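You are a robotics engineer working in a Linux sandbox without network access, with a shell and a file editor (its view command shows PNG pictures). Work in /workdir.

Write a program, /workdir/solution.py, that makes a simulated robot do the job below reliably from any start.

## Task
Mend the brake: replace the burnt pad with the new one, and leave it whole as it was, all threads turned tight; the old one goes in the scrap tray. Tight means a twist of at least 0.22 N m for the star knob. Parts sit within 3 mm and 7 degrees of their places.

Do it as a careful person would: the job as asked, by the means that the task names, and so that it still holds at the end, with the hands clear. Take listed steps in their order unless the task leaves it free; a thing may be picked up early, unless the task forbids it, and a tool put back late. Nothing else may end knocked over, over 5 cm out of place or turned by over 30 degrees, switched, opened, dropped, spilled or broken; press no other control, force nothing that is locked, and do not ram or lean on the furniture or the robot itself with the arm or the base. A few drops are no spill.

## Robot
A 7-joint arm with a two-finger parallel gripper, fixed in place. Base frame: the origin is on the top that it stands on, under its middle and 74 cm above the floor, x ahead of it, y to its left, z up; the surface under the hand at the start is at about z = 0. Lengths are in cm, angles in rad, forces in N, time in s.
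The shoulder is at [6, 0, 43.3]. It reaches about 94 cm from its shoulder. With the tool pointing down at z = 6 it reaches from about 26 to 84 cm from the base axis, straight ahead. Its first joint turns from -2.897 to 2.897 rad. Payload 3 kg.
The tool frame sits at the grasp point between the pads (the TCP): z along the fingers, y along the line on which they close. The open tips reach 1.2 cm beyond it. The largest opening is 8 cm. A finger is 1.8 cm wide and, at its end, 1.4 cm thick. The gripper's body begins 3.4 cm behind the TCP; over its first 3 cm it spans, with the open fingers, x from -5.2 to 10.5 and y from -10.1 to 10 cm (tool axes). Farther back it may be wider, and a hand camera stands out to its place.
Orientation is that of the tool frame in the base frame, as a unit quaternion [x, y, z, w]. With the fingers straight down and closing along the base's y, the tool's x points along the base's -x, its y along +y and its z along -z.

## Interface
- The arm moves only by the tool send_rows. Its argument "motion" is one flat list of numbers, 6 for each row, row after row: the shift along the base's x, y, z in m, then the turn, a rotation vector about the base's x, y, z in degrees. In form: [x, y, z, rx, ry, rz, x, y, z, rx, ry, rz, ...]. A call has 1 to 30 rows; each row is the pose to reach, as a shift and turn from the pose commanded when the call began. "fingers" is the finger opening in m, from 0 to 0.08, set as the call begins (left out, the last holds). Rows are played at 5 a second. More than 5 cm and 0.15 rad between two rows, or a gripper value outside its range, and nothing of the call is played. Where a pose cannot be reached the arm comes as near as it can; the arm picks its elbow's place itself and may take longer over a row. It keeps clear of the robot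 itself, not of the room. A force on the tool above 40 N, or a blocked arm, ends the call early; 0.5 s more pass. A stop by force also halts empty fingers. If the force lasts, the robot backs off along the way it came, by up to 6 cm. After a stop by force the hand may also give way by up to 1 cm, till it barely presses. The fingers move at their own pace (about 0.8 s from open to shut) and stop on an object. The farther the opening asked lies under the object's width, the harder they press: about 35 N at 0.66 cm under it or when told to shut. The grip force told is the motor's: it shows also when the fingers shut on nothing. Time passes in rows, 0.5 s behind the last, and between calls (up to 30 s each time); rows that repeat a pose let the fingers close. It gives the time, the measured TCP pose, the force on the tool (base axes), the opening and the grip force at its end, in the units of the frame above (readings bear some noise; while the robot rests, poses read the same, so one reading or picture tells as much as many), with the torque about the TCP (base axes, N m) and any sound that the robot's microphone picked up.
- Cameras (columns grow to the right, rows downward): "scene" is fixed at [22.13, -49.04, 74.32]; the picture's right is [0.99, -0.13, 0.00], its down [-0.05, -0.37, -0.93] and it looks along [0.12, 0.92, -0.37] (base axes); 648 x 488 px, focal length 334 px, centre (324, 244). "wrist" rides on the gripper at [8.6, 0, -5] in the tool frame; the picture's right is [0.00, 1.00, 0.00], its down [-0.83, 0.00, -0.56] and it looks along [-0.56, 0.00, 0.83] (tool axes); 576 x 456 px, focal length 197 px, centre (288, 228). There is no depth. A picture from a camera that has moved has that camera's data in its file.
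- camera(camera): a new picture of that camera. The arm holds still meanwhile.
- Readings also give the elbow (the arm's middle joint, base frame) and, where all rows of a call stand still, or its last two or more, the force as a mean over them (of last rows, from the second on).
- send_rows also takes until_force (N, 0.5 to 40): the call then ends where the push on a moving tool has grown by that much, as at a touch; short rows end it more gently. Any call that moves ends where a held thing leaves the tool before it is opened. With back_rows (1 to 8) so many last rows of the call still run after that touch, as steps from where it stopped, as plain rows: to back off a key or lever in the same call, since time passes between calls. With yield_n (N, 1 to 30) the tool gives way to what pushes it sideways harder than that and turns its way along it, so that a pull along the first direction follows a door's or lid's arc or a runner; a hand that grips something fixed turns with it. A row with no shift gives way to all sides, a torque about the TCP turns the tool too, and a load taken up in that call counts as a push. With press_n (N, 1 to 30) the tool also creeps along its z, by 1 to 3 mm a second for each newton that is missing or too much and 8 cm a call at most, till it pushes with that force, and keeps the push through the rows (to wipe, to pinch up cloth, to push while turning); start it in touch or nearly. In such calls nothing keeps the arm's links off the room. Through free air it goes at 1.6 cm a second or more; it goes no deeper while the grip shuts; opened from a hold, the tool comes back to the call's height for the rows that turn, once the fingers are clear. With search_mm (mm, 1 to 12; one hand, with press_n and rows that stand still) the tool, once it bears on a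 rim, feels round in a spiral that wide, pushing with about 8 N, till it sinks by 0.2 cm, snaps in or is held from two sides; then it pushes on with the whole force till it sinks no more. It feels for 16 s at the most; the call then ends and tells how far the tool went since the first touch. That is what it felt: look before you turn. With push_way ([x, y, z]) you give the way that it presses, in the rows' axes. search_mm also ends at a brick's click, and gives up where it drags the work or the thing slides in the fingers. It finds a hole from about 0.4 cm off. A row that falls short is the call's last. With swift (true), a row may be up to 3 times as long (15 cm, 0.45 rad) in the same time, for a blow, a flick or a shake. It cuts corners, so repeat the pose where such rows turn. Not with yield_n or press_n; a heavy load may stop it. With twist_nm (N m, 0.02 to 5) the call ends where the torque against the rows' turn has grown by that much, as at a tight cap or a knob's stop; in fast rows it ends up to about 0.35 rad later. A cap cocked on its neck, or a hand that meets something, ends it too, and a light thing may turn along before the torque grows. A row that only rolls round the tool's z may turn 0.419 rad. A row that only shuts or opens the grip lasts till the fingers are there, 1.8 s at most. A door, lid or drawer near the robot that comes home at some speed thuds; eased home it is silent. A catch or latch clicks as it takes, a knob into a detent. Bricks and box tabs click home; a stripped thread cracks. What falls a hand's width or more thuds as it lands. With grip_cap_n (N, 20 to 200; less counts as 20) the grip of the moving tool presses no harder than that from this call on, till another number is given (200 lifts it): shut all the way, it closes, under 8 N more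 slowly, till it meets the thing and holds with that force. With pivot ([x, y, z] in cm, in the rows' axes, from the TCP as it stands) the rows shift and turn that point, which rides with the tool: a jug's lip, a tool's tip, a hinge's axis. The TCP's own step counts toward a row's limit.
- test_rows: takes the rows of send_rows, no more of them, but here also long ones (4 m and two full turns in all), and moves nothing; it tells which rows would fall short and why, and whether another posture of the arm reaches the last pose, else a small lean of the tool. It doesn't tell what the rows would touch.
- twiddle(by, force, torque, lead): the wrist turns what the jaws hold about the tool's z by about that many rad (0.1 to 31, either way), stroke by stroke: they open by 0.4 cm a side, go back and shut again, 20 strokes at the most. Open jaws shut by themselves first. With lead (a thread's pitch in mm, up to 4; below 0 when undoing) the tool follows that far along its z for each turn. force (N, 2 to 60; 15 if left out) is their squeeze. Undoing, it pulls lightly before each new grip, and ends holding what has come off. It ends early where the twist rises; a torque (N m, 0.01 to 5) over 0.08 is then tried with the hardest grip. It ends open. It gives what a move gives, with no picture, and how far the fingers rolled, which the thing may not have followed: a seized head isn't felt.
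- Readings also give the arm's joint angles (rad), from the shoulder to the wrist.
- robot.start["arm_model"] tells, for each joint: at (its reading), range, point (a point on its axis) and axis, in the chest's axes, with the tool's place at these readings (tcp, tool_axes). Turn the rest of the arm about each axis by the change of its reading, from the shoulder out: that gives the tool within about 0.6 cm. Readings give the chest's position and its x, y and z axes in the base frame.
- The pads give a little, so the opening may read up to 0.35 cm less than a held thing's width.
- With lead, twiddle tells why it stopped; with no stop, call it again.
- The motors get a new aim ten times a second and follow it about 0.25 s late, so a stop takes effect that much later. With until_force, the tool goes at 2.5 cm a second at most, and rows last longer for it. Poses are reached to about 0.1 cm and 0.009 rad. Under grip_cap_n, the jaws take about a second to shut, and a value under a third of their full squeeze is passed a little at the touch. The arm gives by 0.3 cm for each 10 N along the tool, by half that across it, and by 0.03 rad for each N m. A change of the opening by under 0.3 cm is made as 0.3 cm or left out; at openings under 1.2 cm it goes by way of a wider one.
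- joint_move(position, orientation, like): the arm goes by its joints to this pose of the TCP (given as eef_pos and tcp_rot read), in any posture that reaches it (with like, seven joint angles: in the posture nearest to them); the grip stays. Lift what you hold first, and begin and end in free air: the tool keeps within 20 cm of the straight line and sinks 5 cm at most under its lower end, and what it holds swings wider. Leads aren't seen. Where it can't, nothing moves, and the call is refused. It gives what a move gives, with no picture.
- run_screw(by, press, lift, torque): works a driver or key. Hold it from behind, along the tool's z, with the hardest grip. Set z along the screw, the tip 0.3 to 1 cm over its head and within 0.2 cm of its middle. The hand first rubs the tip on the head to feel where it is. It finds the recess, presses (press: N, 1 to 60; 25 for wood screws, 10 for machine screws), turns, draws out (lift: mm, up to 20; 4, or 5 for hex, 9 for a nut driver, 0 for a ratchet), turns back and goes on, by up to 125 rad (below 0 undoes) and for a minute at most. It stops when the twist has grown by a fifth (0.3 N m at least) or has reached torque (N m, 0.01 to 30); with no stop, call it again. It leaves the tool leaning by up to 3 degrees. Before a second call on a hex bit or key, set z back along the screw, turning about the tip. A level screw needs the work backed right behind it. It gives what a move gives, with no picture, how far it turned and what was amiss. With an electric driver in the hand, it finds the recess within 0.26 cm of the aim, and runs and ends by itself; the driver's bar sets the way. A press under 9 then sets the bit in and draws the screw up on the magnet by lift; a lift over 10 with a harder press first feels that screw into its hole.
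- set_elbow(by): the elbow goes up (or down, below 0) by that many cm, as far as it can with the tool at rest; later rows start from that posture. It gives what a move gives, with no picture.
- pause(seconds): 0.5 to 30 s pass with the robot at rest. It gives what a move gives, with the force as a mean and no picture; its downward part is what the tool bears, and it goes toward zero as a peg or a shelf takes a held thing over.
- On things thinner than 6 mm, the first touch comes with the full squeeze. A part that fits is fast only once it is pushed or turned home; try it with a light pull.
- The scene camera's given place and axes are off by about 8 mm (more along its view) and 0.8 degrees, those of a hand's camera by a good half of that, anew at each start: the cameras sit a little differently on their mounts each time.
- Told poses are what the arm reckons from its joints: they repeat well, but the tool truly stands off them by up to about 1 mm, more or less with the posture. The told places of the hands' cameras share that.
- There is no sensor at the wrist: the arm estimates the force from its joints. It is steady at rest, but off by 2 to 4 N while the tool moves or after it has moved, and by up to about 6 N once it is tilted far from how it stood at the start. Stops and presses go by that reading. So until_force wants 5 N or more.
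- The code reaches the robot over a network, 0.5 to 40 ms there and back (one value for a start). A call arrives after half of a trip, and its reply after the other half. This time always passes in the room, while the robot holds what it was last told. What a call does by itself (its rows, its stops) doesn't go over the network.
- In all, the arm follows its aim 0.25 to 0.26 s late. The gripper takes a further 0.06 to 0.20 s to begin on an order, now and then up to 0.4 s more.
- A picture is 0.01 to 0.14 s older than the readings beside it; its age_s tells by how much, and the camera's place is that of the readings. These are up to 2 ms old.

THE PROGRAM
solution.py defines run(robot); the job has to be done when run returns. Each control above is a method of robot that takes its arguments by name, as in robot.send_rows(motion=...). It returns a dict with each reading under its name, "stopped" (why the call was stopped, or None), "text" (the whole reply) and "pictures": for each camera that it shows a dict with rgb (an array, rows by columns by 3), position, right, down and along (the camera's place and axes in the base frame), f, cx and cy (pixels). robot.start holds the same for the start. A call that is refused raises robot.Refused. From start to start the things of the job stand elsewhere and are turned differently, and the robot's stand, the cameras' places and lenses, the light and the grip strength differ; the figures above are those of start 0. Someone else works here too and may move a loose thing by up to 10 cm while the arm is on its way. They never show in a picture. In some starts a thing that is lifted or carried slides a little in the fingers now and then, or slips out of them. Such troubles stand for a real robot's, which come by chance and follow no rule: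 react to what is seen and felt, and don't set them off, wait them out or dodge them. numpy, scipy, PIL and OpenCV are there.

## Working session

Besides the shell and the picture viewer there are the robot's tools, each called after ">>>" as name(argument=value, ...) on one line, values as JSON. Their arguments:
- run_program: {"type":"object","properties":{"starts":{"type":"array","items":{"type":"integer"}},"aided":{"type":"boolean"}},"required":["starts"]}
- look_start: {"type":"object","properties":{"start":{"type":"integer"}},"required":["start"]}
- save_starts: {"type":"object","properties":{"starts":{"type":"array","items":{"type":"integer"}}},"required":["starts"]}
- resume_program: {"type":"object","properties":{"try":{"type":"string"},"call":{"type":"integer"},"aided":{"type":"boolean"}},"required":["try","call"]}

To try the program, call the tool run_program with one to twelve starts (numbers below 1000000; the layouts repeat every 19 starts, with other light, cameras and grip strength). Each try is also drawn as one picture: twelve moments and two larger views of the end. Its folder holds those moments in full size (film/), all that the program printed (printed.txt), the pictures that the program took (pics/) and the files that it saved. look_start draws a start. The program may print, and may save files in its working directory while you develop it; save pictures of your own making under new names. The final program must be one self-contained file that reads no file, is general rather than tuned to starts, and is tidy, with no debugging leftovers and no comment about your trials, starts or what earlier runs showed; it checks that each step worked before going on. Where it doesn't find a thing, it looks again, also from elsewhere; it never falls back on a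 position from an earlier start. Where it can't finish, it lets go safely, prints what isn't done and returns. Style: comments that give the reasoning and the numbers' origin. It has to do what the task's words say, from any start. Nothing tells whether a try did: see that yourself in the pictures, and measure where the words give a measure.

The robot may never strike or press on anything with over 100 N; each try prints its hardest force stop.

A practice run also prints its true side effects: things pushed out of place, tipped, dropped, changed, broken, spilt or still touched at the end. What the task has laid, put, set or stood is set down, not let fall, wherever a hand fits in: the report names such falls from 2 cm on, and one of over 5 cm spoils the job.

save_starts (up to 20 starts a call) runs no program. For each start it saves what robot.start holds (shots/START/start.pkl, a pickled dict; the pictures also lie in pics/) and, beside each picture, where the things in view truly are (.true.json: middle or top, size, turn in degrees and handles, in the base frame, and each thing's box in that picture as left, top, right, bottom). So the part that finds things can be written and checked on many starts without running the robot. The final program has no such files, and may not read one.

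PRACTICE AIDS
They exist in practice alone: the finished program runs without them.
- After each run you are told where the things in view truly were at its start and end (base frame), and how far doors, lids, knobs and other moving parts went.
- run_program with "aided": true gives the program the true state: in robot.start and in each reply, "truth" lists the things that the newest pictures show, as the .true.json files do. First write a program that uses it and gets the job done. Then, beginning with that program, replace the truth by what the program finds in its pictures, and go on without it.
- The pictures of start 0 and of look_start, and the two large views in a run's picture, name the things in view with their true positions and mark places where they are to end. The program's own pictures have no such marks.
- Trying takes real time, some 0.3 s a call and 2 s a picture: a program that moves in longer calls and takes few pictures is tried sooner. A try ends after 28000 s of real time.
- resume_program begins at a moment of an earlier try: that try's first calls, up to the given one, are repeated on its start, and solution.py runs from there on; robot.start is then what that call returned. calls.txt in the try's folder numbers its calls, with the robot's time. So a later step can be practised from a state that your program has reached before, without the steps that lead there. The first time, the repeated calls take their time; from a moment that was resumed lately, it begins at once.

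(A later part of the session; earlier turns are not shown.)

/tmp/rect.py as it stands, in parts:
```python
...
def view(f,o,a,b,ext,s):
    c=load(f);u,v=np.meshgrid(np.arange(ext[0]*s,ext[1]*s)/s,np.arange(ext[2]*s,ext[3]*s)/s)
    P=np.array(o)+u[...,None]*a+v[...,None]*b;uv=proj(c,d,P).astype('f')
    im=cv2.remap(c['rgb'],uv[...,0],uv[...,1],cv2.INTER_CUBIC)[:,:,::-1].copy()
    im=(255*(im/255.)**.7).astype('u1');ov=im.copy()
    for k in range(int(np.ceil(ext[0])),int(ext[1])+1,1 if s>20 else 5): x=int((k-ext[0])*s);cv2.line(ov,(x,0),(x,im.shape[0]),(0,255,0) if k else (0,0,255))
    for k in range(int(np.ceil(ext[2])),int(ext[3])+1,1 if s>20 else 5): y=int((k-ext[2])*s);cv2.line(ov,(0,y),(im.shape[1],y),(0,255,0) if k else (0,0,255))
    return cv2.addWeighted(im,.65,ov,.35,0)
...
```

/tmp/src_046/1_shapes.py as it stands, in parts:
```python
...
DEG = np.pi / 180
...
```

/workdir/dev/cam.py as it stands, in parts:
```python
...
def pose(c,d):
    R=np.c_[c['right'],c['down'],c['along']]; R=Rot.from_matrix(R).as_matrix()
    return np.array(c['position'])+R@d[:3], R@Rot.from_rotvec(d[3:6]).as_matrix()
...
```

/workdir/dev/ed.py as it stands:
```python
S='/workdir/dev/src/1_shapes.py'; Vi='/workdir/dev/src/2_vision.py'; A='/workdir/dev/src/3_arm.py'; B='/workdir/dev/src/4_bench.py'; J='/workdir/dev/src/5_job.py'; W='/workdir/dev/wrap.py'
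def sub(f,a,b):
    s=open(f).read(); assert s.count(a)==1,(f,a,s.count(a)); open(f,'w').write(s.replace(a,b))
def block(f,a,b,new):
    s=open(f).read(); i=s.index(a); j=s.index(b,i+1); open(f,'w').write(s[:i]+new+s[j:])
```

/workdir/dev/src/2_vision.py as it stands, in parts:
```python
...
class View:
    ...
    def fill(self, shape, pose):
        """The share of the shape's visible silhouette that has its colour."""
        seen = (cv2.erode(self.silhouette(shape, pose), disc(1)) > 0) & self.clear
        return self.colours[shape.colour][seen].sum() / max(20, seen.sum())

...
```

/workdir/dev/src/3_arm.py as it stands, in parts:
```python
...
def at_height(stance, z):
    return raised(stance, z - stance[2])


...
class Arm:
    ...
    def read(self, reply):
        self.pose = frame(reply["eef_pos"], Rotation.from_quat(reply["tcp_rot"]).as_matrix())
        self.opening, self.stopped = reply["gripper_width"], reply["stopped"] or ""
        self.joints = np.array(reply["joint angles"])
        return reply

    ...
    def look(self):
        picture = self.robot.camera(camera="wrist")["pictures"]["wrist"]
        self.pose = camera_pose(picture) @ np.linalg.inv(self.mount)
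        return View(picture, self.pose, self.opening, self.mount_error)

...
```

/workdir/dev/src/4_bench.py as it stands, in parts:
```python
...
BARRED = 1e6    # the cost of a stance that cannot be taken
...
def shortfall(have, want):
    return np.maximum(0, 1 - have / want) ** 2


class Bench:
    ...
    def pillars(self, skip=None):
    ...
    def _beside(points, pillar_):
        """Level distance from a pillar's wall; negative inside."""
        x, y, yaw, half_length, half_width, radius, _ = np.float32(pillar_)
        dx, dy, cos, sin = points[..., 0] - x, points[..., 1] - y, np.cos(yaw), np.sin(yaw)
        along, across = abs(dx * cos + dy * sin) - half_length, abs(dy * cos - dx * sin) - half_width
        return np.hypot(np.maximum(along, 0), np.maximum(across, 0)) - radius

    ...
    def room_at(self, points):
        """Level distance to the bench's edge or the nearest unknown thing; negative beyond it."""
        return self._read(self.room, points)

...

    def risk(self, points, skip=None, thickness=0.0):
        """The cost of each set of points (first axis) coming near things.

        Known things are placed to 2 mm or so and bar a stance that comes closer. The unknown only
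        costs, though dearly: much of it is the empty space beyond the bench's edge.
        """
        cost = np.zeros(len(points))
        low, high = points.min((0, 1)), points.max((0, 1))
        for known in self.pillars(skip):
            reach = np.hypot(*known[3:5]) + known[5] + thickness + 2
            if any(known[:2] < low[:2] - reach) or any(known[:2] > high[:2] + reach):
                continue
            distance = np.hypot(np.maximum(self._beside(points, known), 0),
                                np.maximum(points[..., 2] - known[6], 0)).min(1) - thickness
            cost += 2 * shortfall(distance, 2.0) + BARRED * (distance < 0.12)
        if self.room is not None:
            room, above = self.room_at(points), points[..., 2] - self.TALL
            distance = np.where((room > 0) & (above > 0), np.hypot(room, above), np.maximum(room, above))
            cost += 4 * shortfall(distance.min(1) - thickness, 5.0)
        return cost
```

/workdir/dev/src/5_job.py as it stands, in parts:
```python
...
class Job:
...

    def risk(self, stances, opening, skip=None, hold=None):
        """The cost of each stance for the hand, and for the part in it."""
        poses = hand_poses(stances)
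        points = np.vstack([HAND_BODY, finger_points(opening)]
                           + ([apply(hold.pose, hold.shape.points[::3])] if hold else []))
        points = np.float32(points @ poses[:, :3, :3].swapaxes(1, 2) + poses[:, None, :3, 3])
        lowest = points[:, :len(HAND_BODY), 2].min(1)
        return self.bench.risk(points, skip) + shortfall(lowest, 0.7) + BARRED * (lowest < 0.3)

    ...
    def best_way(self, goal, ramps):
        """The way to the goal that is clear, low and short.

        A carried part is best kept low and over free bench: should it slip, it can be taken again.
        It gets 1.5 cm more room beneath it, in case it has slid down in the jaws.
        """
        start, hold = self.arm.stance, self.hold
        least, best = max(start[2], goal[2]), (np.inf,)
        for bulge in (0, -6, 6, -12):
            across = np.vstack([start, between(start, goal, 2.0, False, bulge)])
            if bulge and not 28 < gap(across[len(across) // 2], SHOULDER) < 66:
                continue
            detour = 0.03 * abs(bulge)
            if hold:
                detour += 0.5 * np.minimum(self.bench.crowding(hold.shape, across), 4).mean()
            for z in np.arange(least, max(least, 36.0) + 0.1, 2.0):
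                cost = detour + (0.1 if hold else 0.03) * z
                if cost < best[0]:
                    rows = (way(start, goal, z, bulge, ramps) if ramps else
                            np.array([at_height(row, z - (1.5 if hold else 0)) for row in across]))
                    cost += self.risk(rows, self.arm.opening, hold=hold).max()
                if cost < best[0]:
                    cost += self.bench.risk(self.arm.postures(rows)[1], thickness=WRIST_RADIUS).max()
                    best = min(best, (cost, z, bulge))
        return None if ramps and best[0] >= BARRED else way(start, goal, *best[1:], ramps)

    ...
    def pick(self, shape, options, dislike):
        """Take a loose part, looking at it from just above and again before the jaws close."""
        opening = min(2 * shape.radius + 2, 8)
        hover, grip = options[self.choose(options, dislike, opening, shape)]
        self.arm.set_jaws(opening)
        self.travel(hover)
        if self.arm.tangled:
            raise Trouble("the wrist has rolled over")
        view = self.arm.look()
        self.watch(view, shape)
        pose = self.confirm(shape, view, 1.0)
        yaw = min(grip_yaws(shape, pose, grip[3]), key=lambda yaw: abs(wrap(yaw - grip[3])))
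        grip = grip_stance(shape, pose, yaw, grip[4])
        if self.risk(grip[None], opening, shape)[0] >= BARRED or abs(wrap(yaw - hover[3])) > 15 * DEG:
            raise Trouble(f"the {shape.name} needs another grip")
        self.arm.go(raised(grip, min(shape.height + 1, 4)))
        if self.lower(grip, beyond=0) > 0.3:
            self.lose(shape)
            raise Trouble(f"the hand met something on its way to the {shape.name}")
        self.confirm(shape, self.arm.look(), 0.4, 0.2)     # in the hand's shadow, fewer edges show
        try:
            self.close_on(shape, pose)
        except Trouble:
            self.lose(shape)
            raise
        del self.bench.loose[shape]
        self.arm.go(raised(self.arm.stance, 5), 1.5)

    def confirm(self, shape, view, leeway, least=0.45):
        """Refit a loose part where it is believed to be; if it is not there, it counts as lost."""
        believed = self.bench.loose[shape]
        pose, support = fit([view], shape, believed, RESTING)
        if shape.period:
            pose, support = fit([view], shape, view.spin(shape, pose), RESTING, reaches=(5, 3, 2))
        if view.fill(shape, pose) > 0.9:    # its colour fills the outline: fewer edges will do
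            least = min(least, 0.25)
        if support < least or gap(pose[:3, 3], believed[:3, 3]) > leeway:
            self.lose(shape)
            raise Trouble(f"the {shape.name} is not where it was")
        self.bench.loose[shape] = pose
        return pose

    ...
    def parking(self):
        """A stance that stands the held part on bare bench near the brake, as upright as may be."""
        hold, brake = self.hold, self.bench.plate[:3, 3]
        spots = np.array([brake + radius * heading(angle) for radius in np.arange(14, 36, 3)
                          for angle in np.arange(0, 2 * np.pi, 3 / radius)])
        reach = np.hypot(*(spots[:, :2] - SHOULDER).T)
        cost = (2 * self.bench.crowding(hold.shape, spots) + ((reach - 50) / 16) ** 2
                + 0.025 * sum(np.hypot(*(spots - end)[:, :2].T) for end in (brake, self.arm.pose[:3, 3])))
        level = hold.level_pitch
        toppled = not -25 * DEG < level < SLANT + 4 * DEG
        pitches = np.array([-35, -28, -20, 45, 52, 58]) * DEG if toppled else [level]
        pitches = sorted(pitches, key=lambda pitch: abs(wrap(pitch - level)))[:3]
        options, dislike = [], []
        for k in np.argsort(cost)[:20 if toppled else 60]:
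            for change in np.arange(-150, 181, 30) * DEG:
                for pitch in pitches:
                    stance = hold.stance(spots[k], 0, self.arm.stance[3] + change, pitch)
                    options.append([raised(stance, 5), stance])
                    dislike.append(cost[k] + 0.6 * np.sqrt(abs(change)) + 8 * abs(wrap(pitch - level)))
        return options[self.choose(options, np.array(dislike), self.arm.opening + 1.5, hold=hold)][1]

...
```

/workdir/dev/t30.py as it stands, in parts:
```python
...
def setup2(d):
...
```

View /workdir/pics/a.png

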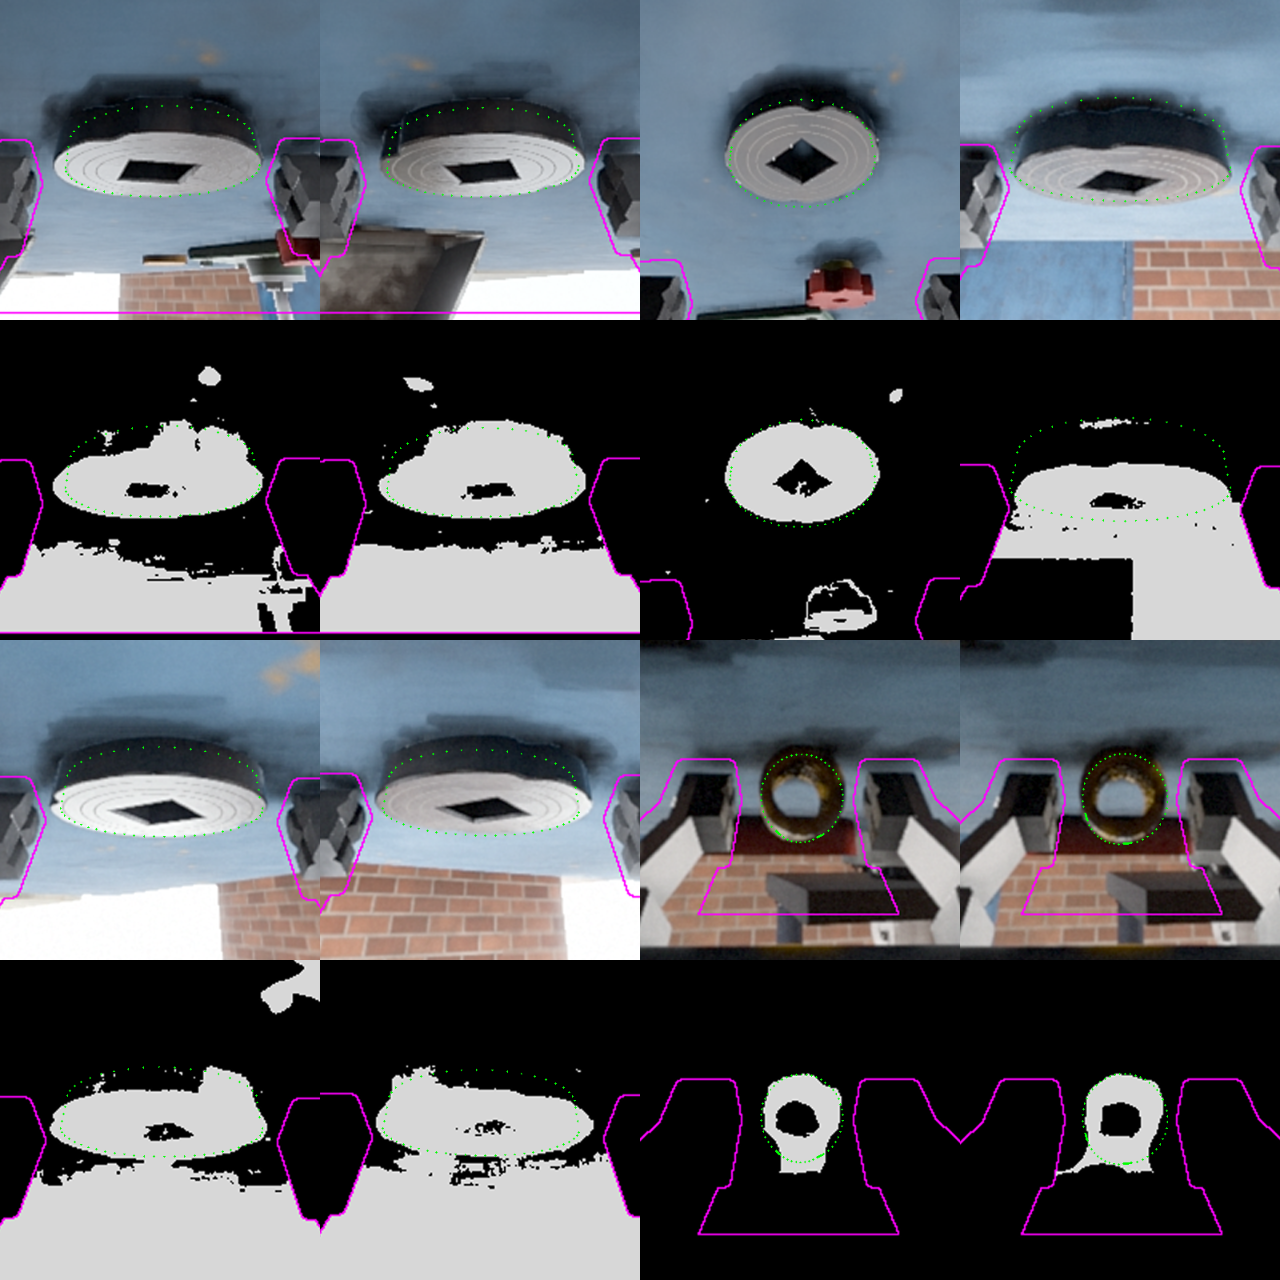

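```bash
cd /workdir; python3 - <<'E'
exec(open('dev/ed.py').read())
sub(J,'''        self.confirm(shape, self.arm.look(), 0.4, 0.2)     # in the hand's shadow, fewer edges show
''','''        if grip[4] > -5 * DEG:      # with the hand leaning back, the camera only grazes the part
            self.confirm(shape, self.arm.look(), 0.4, 0.2)     # in the hand's shadow, fewer edges show
''')
sub(J,"if view.fill(shape, pose) > 0.9:    # its colour","if view.fill(shape, pose) > 0.8:    # its colour")
E
grep -v -e 'send_rows' -e ' pause ' -e set_elbow -e ' pic' runs/058_start2025/log.txt | grep -e '^[a-z]' -e choose -e test | cut -c1-150 | head -60; grep -e survey runs/058_start2025/log.txt;  grep -v -e 'send_rows' -e ' pause ' -e set_elbow -e ' pic' runs/058_start2021/log.txt | grep -A8 '^pick new pad' | cut -c1-150
```

```text
survey
   choose [ 43.57 -15.13  40.4 ] tw-83 yaw-105 p30 cost 0.02 (best 0.02) via z44
   choose [ 45.39 -10.43  32.03] tw-0 yaw-15 p0 cost 0.56 (best 0.56) via z40
   choose [46.03 -5.52 40.4 ] tw83 yaw75 p30 cost 0.02 (best 0.02) via z40
   choose [ 44.26 -10.07  32.03] tw165 yaw150 p0 cost 0.76 (best 0.76) via z40
   choose [46.58 -8.47 32.4 ] tw57 yaw45 p45 cost 0.00 (best 0.00) via z32
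unscrew
   choose [52.48 -6.09 19.43] tw38 yaw30 p0 cost 0.05 (best 0.05) via z32
   choose [41.87 -7.27 17.43] tw71 yaw60 p0 cost 2.16 (best 2.16) via z19
park
   choose [55.89  2.72  2.  ] tw26 yaw30 p-0 cost 2.56 (best 2.56) via z31
slide_off spring
   choose [ 45.28 -10.23  10.27] tw60 yaw45 p48 cost 0.00 (best 0.00) via z16
park
   choose [ 18.83 -33.13   2.02] tw114 yaw45 p48 cost 3.11 (best 3.11) via z34
slide_off thrust ring
   choose [ 45.2  -10.21   8.89] tw60 yaw45 p48 cost 0.00 (best 0.00) via z34
park
   choose [42.04  6.17  1.58] tw-25 yaw-15 p48 cost 2.65 (best 2.65) via z18
slide_off hub
   choose [ 45.23 -10.23   6.47] tw60 yaw45 p48 cost 0.00 (best 0.00) via z16
park
   #127 test (row 23: joint 5, 6 at its end (1 is at the shoulder); short by 0.1 cm and 0.873 rad; anoth
   #128 test (row 28: joint 5 at its end (1 is at the shoulder); short by 0.1 cm and 2.112 rad; another 
   #129 test (row 23: joint 5, 6 at its end (1 is at the shoulder); short by 0.2 cm and 0.855 rad; anoth
   #130 test (row 28: joint 5 at its end (1 is at the shoulder); short by 0.1 cm and 2.077 rad; another 
   choose [63.21  8.15  2.53] tw-53 yaw-45 p48 cost 3.85 (best 3.74) via z18
slide_off burnt pad
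   choose [ 45.25 -10.24   4.59] tw60 yaw45 p48 cost 0.00 (best 0.00) via z16
park
   choose [31.92  0.35  1.59] tw44 yaw45 p48 cost 3.85 (best 3.85) via z18
scrap
pick burnt pad
   choose [31.71  0.2   1.62] tw45 yaw45 p40 cost 0.43 (best 0.43) via z7
   choose [ 18.49 -15.92   1.87] tw-18 yaw-70 p40 cost 5.61 (best 5.61) via z21
pick new pad
   choose [66.93 -4.1   1.59] tw109 yaw105 p48 cost 1.93 (best 1.93) via z35
thread
   choose [ 44.99 -10.15   4.56] tw114 yaw99 p48 cost 3.06 (best 3.06) via z24
pick hub
   choose [63.37  8.18  2.57] tw-38 yaw-30 p48 cost 0.72 (best 0.72) via z24
thread
   choose [ 45.24 -10.24   6.46] tw60 yaw45 p48 cost 0.00 (best 0.00) via z17
pick thrust ring
   choose [42.01  6.18  1.59] tw-25 yaw-15 p48 cost 0.33 (best 0.33) via z16
thread
   choose [ 45.36 -10.24   8.88] tw60 yaw45 p48 cost 0.00 (best 0.00) via z16
pick spring
   choose [ 18.76 -33.17   2.07] tw114 yaw45 p48 cost 0.18 (best 0.18) via z34
thread
   choose [ 45.34 -10.24  10.2 ] tw60 yaw45 p48 cost 0.42 (best 0.42) via z34
pick star knob
   choose [55.93  2.81  2.  ] tw57 yaw60 p0 cost 0.15 (best 0.15) via z16
thread
   choose [ 45.12 -10.39  14.3 ] tw75 yaw60 p0 cost 4.09 (best 4.09) via z16
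start_thread
tighten
   choose [52.42 -6.11 19.43] tw37 yaw30 p0 cost 0.05 (best 0.05) via z29
withdraw
survey
   survey [-0.    0.19 -0.15 -0.17 -0.03 -0.22] plate [ 45.06 -10.44   0.  ] y-0.0 t0.0 tray [ 17.85 -15.05   0.  ] y-0.2 t0.0 ['[67.   -4.38  0.  ] y50.3 t0.0']
pick new pad
   choose [49.74 45.29  1.59] tw-120 yaw-74 p48 cost 0.53 (best 0.53) via z25
   confirm new pad [49.78 45.31  0.45] y-13.8 t0.0 s0.97 TRUE [49.6, 45.4, 0.5] y165.0 t0
   lower 0.07
   confirm new pad [49.8  45.32  0.45] y-16.8 t0.0 s0.73 TRUE [49.6, 45.4, 0.5] y165.0 t0
thread
   #198 test (row 14: the arm is stretched; short by 0.2 cm and 0.052 rad; another posture of the arm re
   #199 test (row 12: the arm is stretched; short by 0.6 cm and 0.122 rad; another posture of the arm re
   #200 test (row 18: joint 5, 6 at its end (1 is at the shoulder); short by 0.3 cm and 0.663 rad; anoth
```

```bash
cd /workdir; cat dev/t30.py | head -50
```

```text
exec(open('/workdir/dev/t4.py').read().split("if __name__")[0])
def setup2(d):
    s=int(d.split('start')[1])
    P,err=runpics(d); log=open(d+'/log.txt').read(); head=log[:log.index('   survey [')]
    ns=[int(x) for x in re.findall(r'#(\d+) pic',head)]
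    k=[int(x) for x in re.findall(r'choose[^\n]*\n(?:[^\n]*\n)*?   #(\d+) pic',head)]
    views=[V(P[n],8,err) for n in k]
    j=Job(Fake(s%19)); j.overviews=lambda *a:iter(()); j.arm.lift_elbow=lambda:None
    j.bench.plate=max((v.scan(PLATE) for v in views),key=lambda f:f[0])[1]
    j.bench.tray=j.look_for(TRAY,views); j.bench.loose[NEW_PAD]=j.look_for(NEW_PAD,views); j.bench.map(views); j.choose_work_yaw()
    return j,views
D={}
for d in sorted(glob.glob('runs/03[78]_*')+glob.glob('runs/040_*')+['runs/046_start54']):
    if '   survey [' in open(d+'/log.txt').read(): D[int(d.split('start')[1])%19]=d
def one(s):
    j,views=setup2(D[s]); out=[]
    rk=j.rank; C=[0]
    def rank(*a,**k): C[0]=rk(*a,**k); return C[0]
    j.rank=rank
    im=np.dstack([np.uint8(np.clip(j.bench.room*4+60,0,255))*(j.bench.room>0)]*3).copy()
    if hasattr(j.bench,'inland'):
        for lv in (0.5,20,30): im[abs(j.bench.inland-lv)<0.5]=(0,200,0)
    for sh in (KNOB,SPRING,RING,HUB,OLD_PAD):
        g=grip_stance(sh,j.bench.seat(sh),j.work_yaw,0 if sh is KNOB else SLANT)
        j.hold=Hold(sh,np.linalg.inv(hand_poses(g))@j.bench.seat(sh)); j.bench.stack.remove(sh); j.arm.pose=hand_poses(at_height(g,18)); j.arm.opening=sh.width
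        p=j.parking(); j.bench.loose[sh]=hand_poses(p)@j.hold.pose; out.append(st(p)+' c%.1f'%C[0].min()); j.hold=None
        cv2.line(im,tuple(np.int32(p[:2]+130)),tuple(np.int32(p[:2]+130+8*heading(p[3])[:2])),(255,0,0),1)
    x,y=np.meshgrid(*[np.arange(-130,131.)]*2)
    for p in j.bench.pillars(): im[j.bench._beside(np.dstack([x,y]),p)<.3]=(0,0,255)
    im=cv2.resize(im[::-1][20:220,85:255],None,fx=2,fy=2,interpolation=cv2.INTER_NEAREST); cv2.putText(im,str(s),(5,20),0,.7,(0,255,255),2)
    return im,' | '.join(out)
if __name__=='__main__':
    from multiprocessing import Pool
    R=Pool(2).map(one,range(19))
    for s,r in enumerate(R): print(s,r[1])
    grid([r[0] for r in R],5,'/tmp/m.png')
```

```bash
cd /workdir; cat > dev/t35.py <<'E'
exec(open('/workdir/dev/t30.py').read().split("D={}")[0])
d=sys.argv[1]
j,views=setup2(d)
im=np.dstack([np.uint8(np.clip(j.bench.room*4+60,0,255))*(j.bench.room>0)]*3).copy()
for lv in (0.5,20,30): im[abs(j.bench.inland-lv)<0.5]=(0,200,0)
x,y=np.meshgrid(*[np.arange(-130,131.)]*2)
for p in j.bench.pillars(): im[j.bench._beside(np.dstack([x,y]),p)<.3]=(0,0,255)
im=cv2.resize(im[::-1][54:206,100:252],None,fx=3,fy=3,interpolation=cv2.INTER_NEAREST)
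cv2.imwrite('pics/a.png',np.hstack([im,np.uint8(views[0].rgb[:,:,::-1]),np.uint8(views[2].rgb[:,:,::-1])]))
E
python3 dev/t35.py runs/058_start2025; sed -n 1,30p dev/t4.py
```

```text
exec(open('/workdir/dev/t.py').read())
class Fake:
    def __init__(s,n): s.start=pickle.load(open(f'/workdir/shots/{n}/start.pkl','rb'))
    def test_rows(s,**k): return {}
def st(s): return '(%.0f,%.0f) r%.0f tw%.0f p%.0f'%(s[0],s[1],gap(s,SHOULDER),twist(s)/DEG,s[4]/DEG)
def setup(s):
    d=glob.glob(f'runs/01[89]_start{s}')[0]
    views=[V(f,8,np.load(f'/tmp/cal{s}.npy')) for f in sorted(glob.glob(d+'/pics/*wrist.png'))[2:]]
    j=Job(Fake(s)); j.bench.plate=max((v.scan(PLATE) for v in views[2:3]+views[4:]+views[:1]),key=lambda f:f[0])[1]
    j.find_tray(views); j.bench.map(views)
    j.bench.loose[NEW_PAD]=j.sightings(NEW_PAD,views,j.bench.plate[:3,3])[0][1]; j.bench.map(views)
    j.choose_work_yaw(); return j
if __name__=='__main__':
  L=[]
  for s in range(19):
    t0=time.time(); j=setup(s); out=[]
    rk=j.rank; C=[0]
    def rank(*a,**k): C[0]=rk(*a,**k); return C[0]
    j.rank=rank; j.choose_work_yaw()
    out.append('W tw%.0f c%.1f'%(twist(np.r_[j.bench.plate[:3,3],j.work_yaw,0])/DEG,C[0].min()))
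    im=np.dstack([np.uint8(np.clip(j.bench.room*5+60,0,255))*(j.bench.room>0)]*3).copy()
    for sh in (KNOB,SPRING,RING,HUB,OLD_PAD):
        g=grip_stance(sh,j.bench.seat(sh),j.work_yaw,0 if sh is KNOB else SLANT)
        j.hold=Hold(sh,np.linalg.inv(hand_poses(g))@j.bench.seat(sh)); j.bench.stack.remove(sh); j.arm.pose=hand_poses(at_height(g,18)); j.arm.opening=sh.width
        p=j.parking(); j.bench.loose[sh]=hand_poses(p)@j.hold.pose; out.append(st(p)+' c%.1f'%C[0].min()); j.hold=None
        cv2.line(im,tuple(np.int32(p[:2]+130)),tuple(np.int32(p[:2]+130+8*heading(p[3])[:2])),(255,0,0),1)
    o,dl=j.grip_options(NEW_PAD,[SLANT]); c=rk(o,dl,7.8,NEW_PAD); out.append('\n     pad '+st(o[c.argmin()][1])+' c%.1f'%c.min())
    for pitch in (-20,-10,0,10,20,30):
        h=Hold(OLD_PAD,np.linalg.inv(hand_poses(grip_stance(OLD_PAD,np.eye(4),0,pitch*DEG)))); o=j.tray_options([h]); c=rk(o,0.,6.5,hold=h)
        out.append('p%d tw%.0f c%.1f'%(pitch,twist(o[c.argmin()][1])/DEG,min(c.min(),99)))
```

View /workdir/pics/a.png

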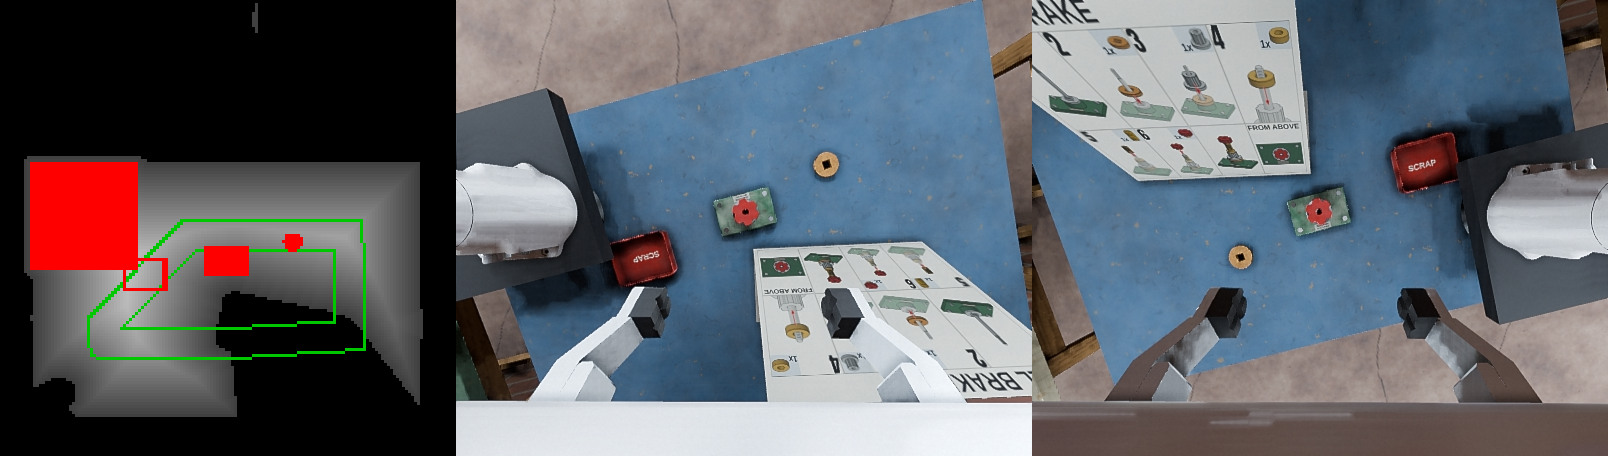

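```bash
cd /workdir; python3 - <<'E'
exec(open('dev/ed.py').read())
sub(B,"def risk(self, points, skip=None, thickness=0.0):","def risk(self, points, skip=None, thickness=0.0, anyway=0.0):")
sub(B,'''        costs, though dearly: much of it is the empty space beyond the bench's edge.
''','''        costs, though dearly: much of it is the empty space beyond the bench's edge. `anyway` is
        how much of that cost cannot be avoided.
''')
sub(B,"            cost += 4 * shortfall(distance.min(1) - thickness, 5.0)","            cost += np.maximum(4 * shortfall(distance.min(1) - thickness, 5.0), anyway)")
sub(J,"def risk(self, stances, opening, skip=None, hold=None):","def risk(self, stances, opening, skip=None, hold=None, anyway=0.0):")
sub(J,"        return self.bench.risk(points, skip) + shortfall(lowest, 0.7) + BARRED * (lowest < 0.3)",
"        return self.bench.risk(points, skip, anyway=anyway) + shortfall(lowest, 0.7) + BARRED * (lowest < 0.3)")
sub(J,'''        least, best = max(start[2], goal[2]), (np.inf,)
''','''        least, best = max(start[2], goal[2]), (np.inf,)
        # Where an end lies near the leaflet, climbing over it gains nothing; 2 stands for 1.5 cm of room.
        ends = np.array([at_height(end, max(end[2], 18)) for end in (start, goal)])
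        anyway = min(self.risk(ends, self.arm.opening).max(), 2.0)
''')
sub(J,"                    cost += self.risk(rows, self.arm.opening, hold=hold).max()","                    cost += self.risk(rows, self.arm.opening, hold=hold, anyway=anyway).max()")
sub(J,'''                + 0.025 * sum(np.hypot(*(spots - end)[:, :2].T) for end in (brake, self.arm.pose[:3, 3])))
''','''                + 0.025 * sum(np.hypot(*(spots - end)[:, :2].T) for end in (brake, self.arm.pose[:3, 3])))
        # A spot round the leaflet's corner would mean carrying the part high over it.
        cost += 4 * shortfall(self.bench.room_at(np.linspace(brake, spots, 6)[2:]).min(0), 13.0)
''')
E
python3 dev/t30.py | cut -c1-200; cat dev/src/*.py | awk 'length>110{print length": "$0}'
```

```text
0 (29,45) r50 tw67 p0 c1.4 | (39,33) r47 tw85 p48 c2.0 | (1,46) r46 tw4 p48 c1.8 | (-1,58) r58 tw-57 p48 c2.4 | (4,36) r36 tw6 p48 c2.8
1 (34,35) r45 tw81 p0 c1.1 | (21,59) r61 tw57 p48 c1.9 | (7,50) r50 tw14 p48 c1.5 | (47,28) r50 tw98 p48 c1.6 | (8,61) r61 tw-76 p48 c2.5
2 (34,40) r49 tw79 p0 c1.1 | (44,28) r47 tw97 p48 c2.0 | (4,50) r50 tw-19 p48 c1.9 | (8,39) r39 tw17 p48 c2.1 | (8,61) r61 tw-75 p48 c2.6
3 (34,34) r44 tw85 p0 c2.1 | (22,38) r41 tw38 p48 c2.6 | (-4,49) r50 tw4 p48 c1.7 | (-0,37) r37 tw35 p48 c2.0 | (41,41) r54 tw85 p48 c2.2
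4 (34,45) r53 tw77 p0 c1.0 | (44,34) r50 tw94 p48 c2.1 | (10,38) r38 tw52 p48 c1.8 | (5,49) r49 tw-16 p48 c1.8 | (46,42) r58 tw89 p48 c2.3
5 (34,40) r49 tw79 p0 c1.3 | (44,28) r47 tw97 p48 c2.1 | (7,52) r52 tw14 p48 c1.9 | (8,39) r39 tw17 p48 c2.2 | (6,64) r64 tw-76 p48 c2.9
6 (43,-52) r64 tw57 p0 c1.7 | (15,-40) r41 tw51 p48 c2.4 | (48,-34) r53 tw-18 p48 c1.8 | (-3,-40) r41 tw106 p48 c2.2 | (40,-25) r42 tw-21 p48 c2.3
7 (50,-1) r44 tw93 p0 c2.0 | (55,35) r61 tw56 p48 c2.6 | (35,37) r47 tw-21 p48 c2.0 | (43,-10) r39 tw107 p48 c2.5 | (30,21) r32 tw49 p48 c3.0
8 (40,37) r50 tw87 p0 c1.7 | (12,40) r41 tw54 p48 c2.4 | (4,52) r52 tw-17 p48 c1.9 | (43,28) r46 tw-22 p48 c3.2 | (5,60) r60 tw-46 p48 c3.4
9 (42,31) r47 tw94 p0 c2.0 | (12,40) r41 tw54 p48 c2.3 | (4,52) r52 tw-17 p48 c1.9 | (32,43) r50 tw46 p48 c3.0 | (2,37) r37 tw-51 p48 c3.6
10 (42,26) r44 tw98 p0 c2.2 | (32,38) r46 tw48 p48 c2.7 | (7,52) r52 tw14 p48 c1.9 | (8,39) r39 tw17 p48 c2.2 | (6,64) r64 tw-76 p48 c2.9
11 (56,3) r50 tw42 p0 c2.5 | (19,-33) r36 tw114 p48 c3.2 | (42,6) r37 tw-25 p48 c2.6 | (63,8) r58 tw-53 p48 c3.8 | (32,0) r26 tw44 p48 c3.9
12 (24,40) r44 tw69 p0 c1.5 | (36,37) r47 tw84 p48 c2.0 | (-4,49) r50 tw4 p48 c1.8 | (-0,37) r37 tw35 p48 c2.0 | (-3,61) r61 tw-83 p48 c2.5
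13 (45,-34) r51 tw79 p0 c1.2 | (33,-43) r51 tw95 p48 c2.0 | (40,-12) r36 tw87 p48 c2.3 | (64,-6) r58 tw-47 p48 c2.6 | (72,-17) r68 tw112 p48 c3.0
14 (59,29) r60 tw19 p0 c2.1 | (38,12) r35 tw57 p48 c2.9 | (62,0) r56 tw48 p48 c1.3 | (50,-1) r44 tw48 p48 c1.6 | (70,2) r64 tw75 p48 c3.1
15 (29,41) r46 tw74 p0 c1.5 | (-0,42) r42 tw37 p48 c2.4 | (40,37) r51 tw88 p48 c1.8 | (-6,52) r53 tw-28 p48 c1.9 | (33,28) r39 tw89 p48 c2.6
16 (29,45) r51 tw77 p0 c1.0 | (39,33) r47 tw95 p48 c2.0 | (6,38) r38 tw49 p48 c1.8 | (-0,49) r49 tw-17 p48 c1.8 | (44,41) r56 tw93 p48 c2.4
17 (51,18) r49 tw75 p0 c1.2 | (55,30) r58 tw64 p48 c1.1 | (47,39) r57 tw53 p48 c1.1 | (45,2) r39 tw93 p48 c1.8 | (36,41) r51 tw-18 p48 c1.8
18 (29,45) r51 tw67 p0 c1.1 | (39,33) r47 tw85 p48 c2.1 | (1,46) r47 tw4 p48 c1.8 | (-1,58) r58 tw-57 p48 c2.4 | (6,34) r34 tw41 p48 c2.8
113:             match = cv2.filter2D(own, -1, inside / inside.sum()) * cv2.filter2D(bench, -1, around / around.sum())
113:             joints = np.clip(joints + change / np.maximum(1, abs(change).max(1, keepdims=True) / 0.4), low, high)
113:             if pose is not None and all(abs(apply(np.linalg.inv(pose), point)[:2]) < shape.points[:, :2].max(0)):
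114:                 found += [pillar(self.plate, (0, 0), part.radius, part.seat + part.height) for part in self.stack]
117:             found += [pillar(self.tray @ upright(side * half * across, 0, 0), half * across[::-1], wall, TRAY.height)
113:             alike = (np.linalg.norm((ends - stance)[:, :3], axis=1) < 3) & (abs(wrap(ends - stance)[:, 3]) < 0.3)
111:         stance = raised(stance, -min(self.hold.lowest(hand_poses(stance)), stance[2] - finger_drop(stance[4])))
112:                 left = 0 if -25 * DEG < level < 52 * DEG else abs(wrap(level - np.array([-25, 52]) * DEG)).min()
111:         options = [[self.beside_spindle(at_height(grip, 18), 11), at_height(grip, 18), grip] for grip in grips]
111:         """The knob's pose, from a view down the spindle and one from the side; it may be screwed on or not."""
114:         self.hold.pose = np.linalg.inv(self.arm.pose) @ self.arm.look().spin(KNOB, self.arm.pose @ self.hold.pose)
116:         return self.hold.stance(self.bench.plate[:3, 3], z, yaw, level if abs(level - usual) > 2.5 * DEG else usual)
117:             costs = [self.rank(self.tray_options(hold, short), 0.0, TRAY_OPENING, hold=hold).min() for hold in holds]
```

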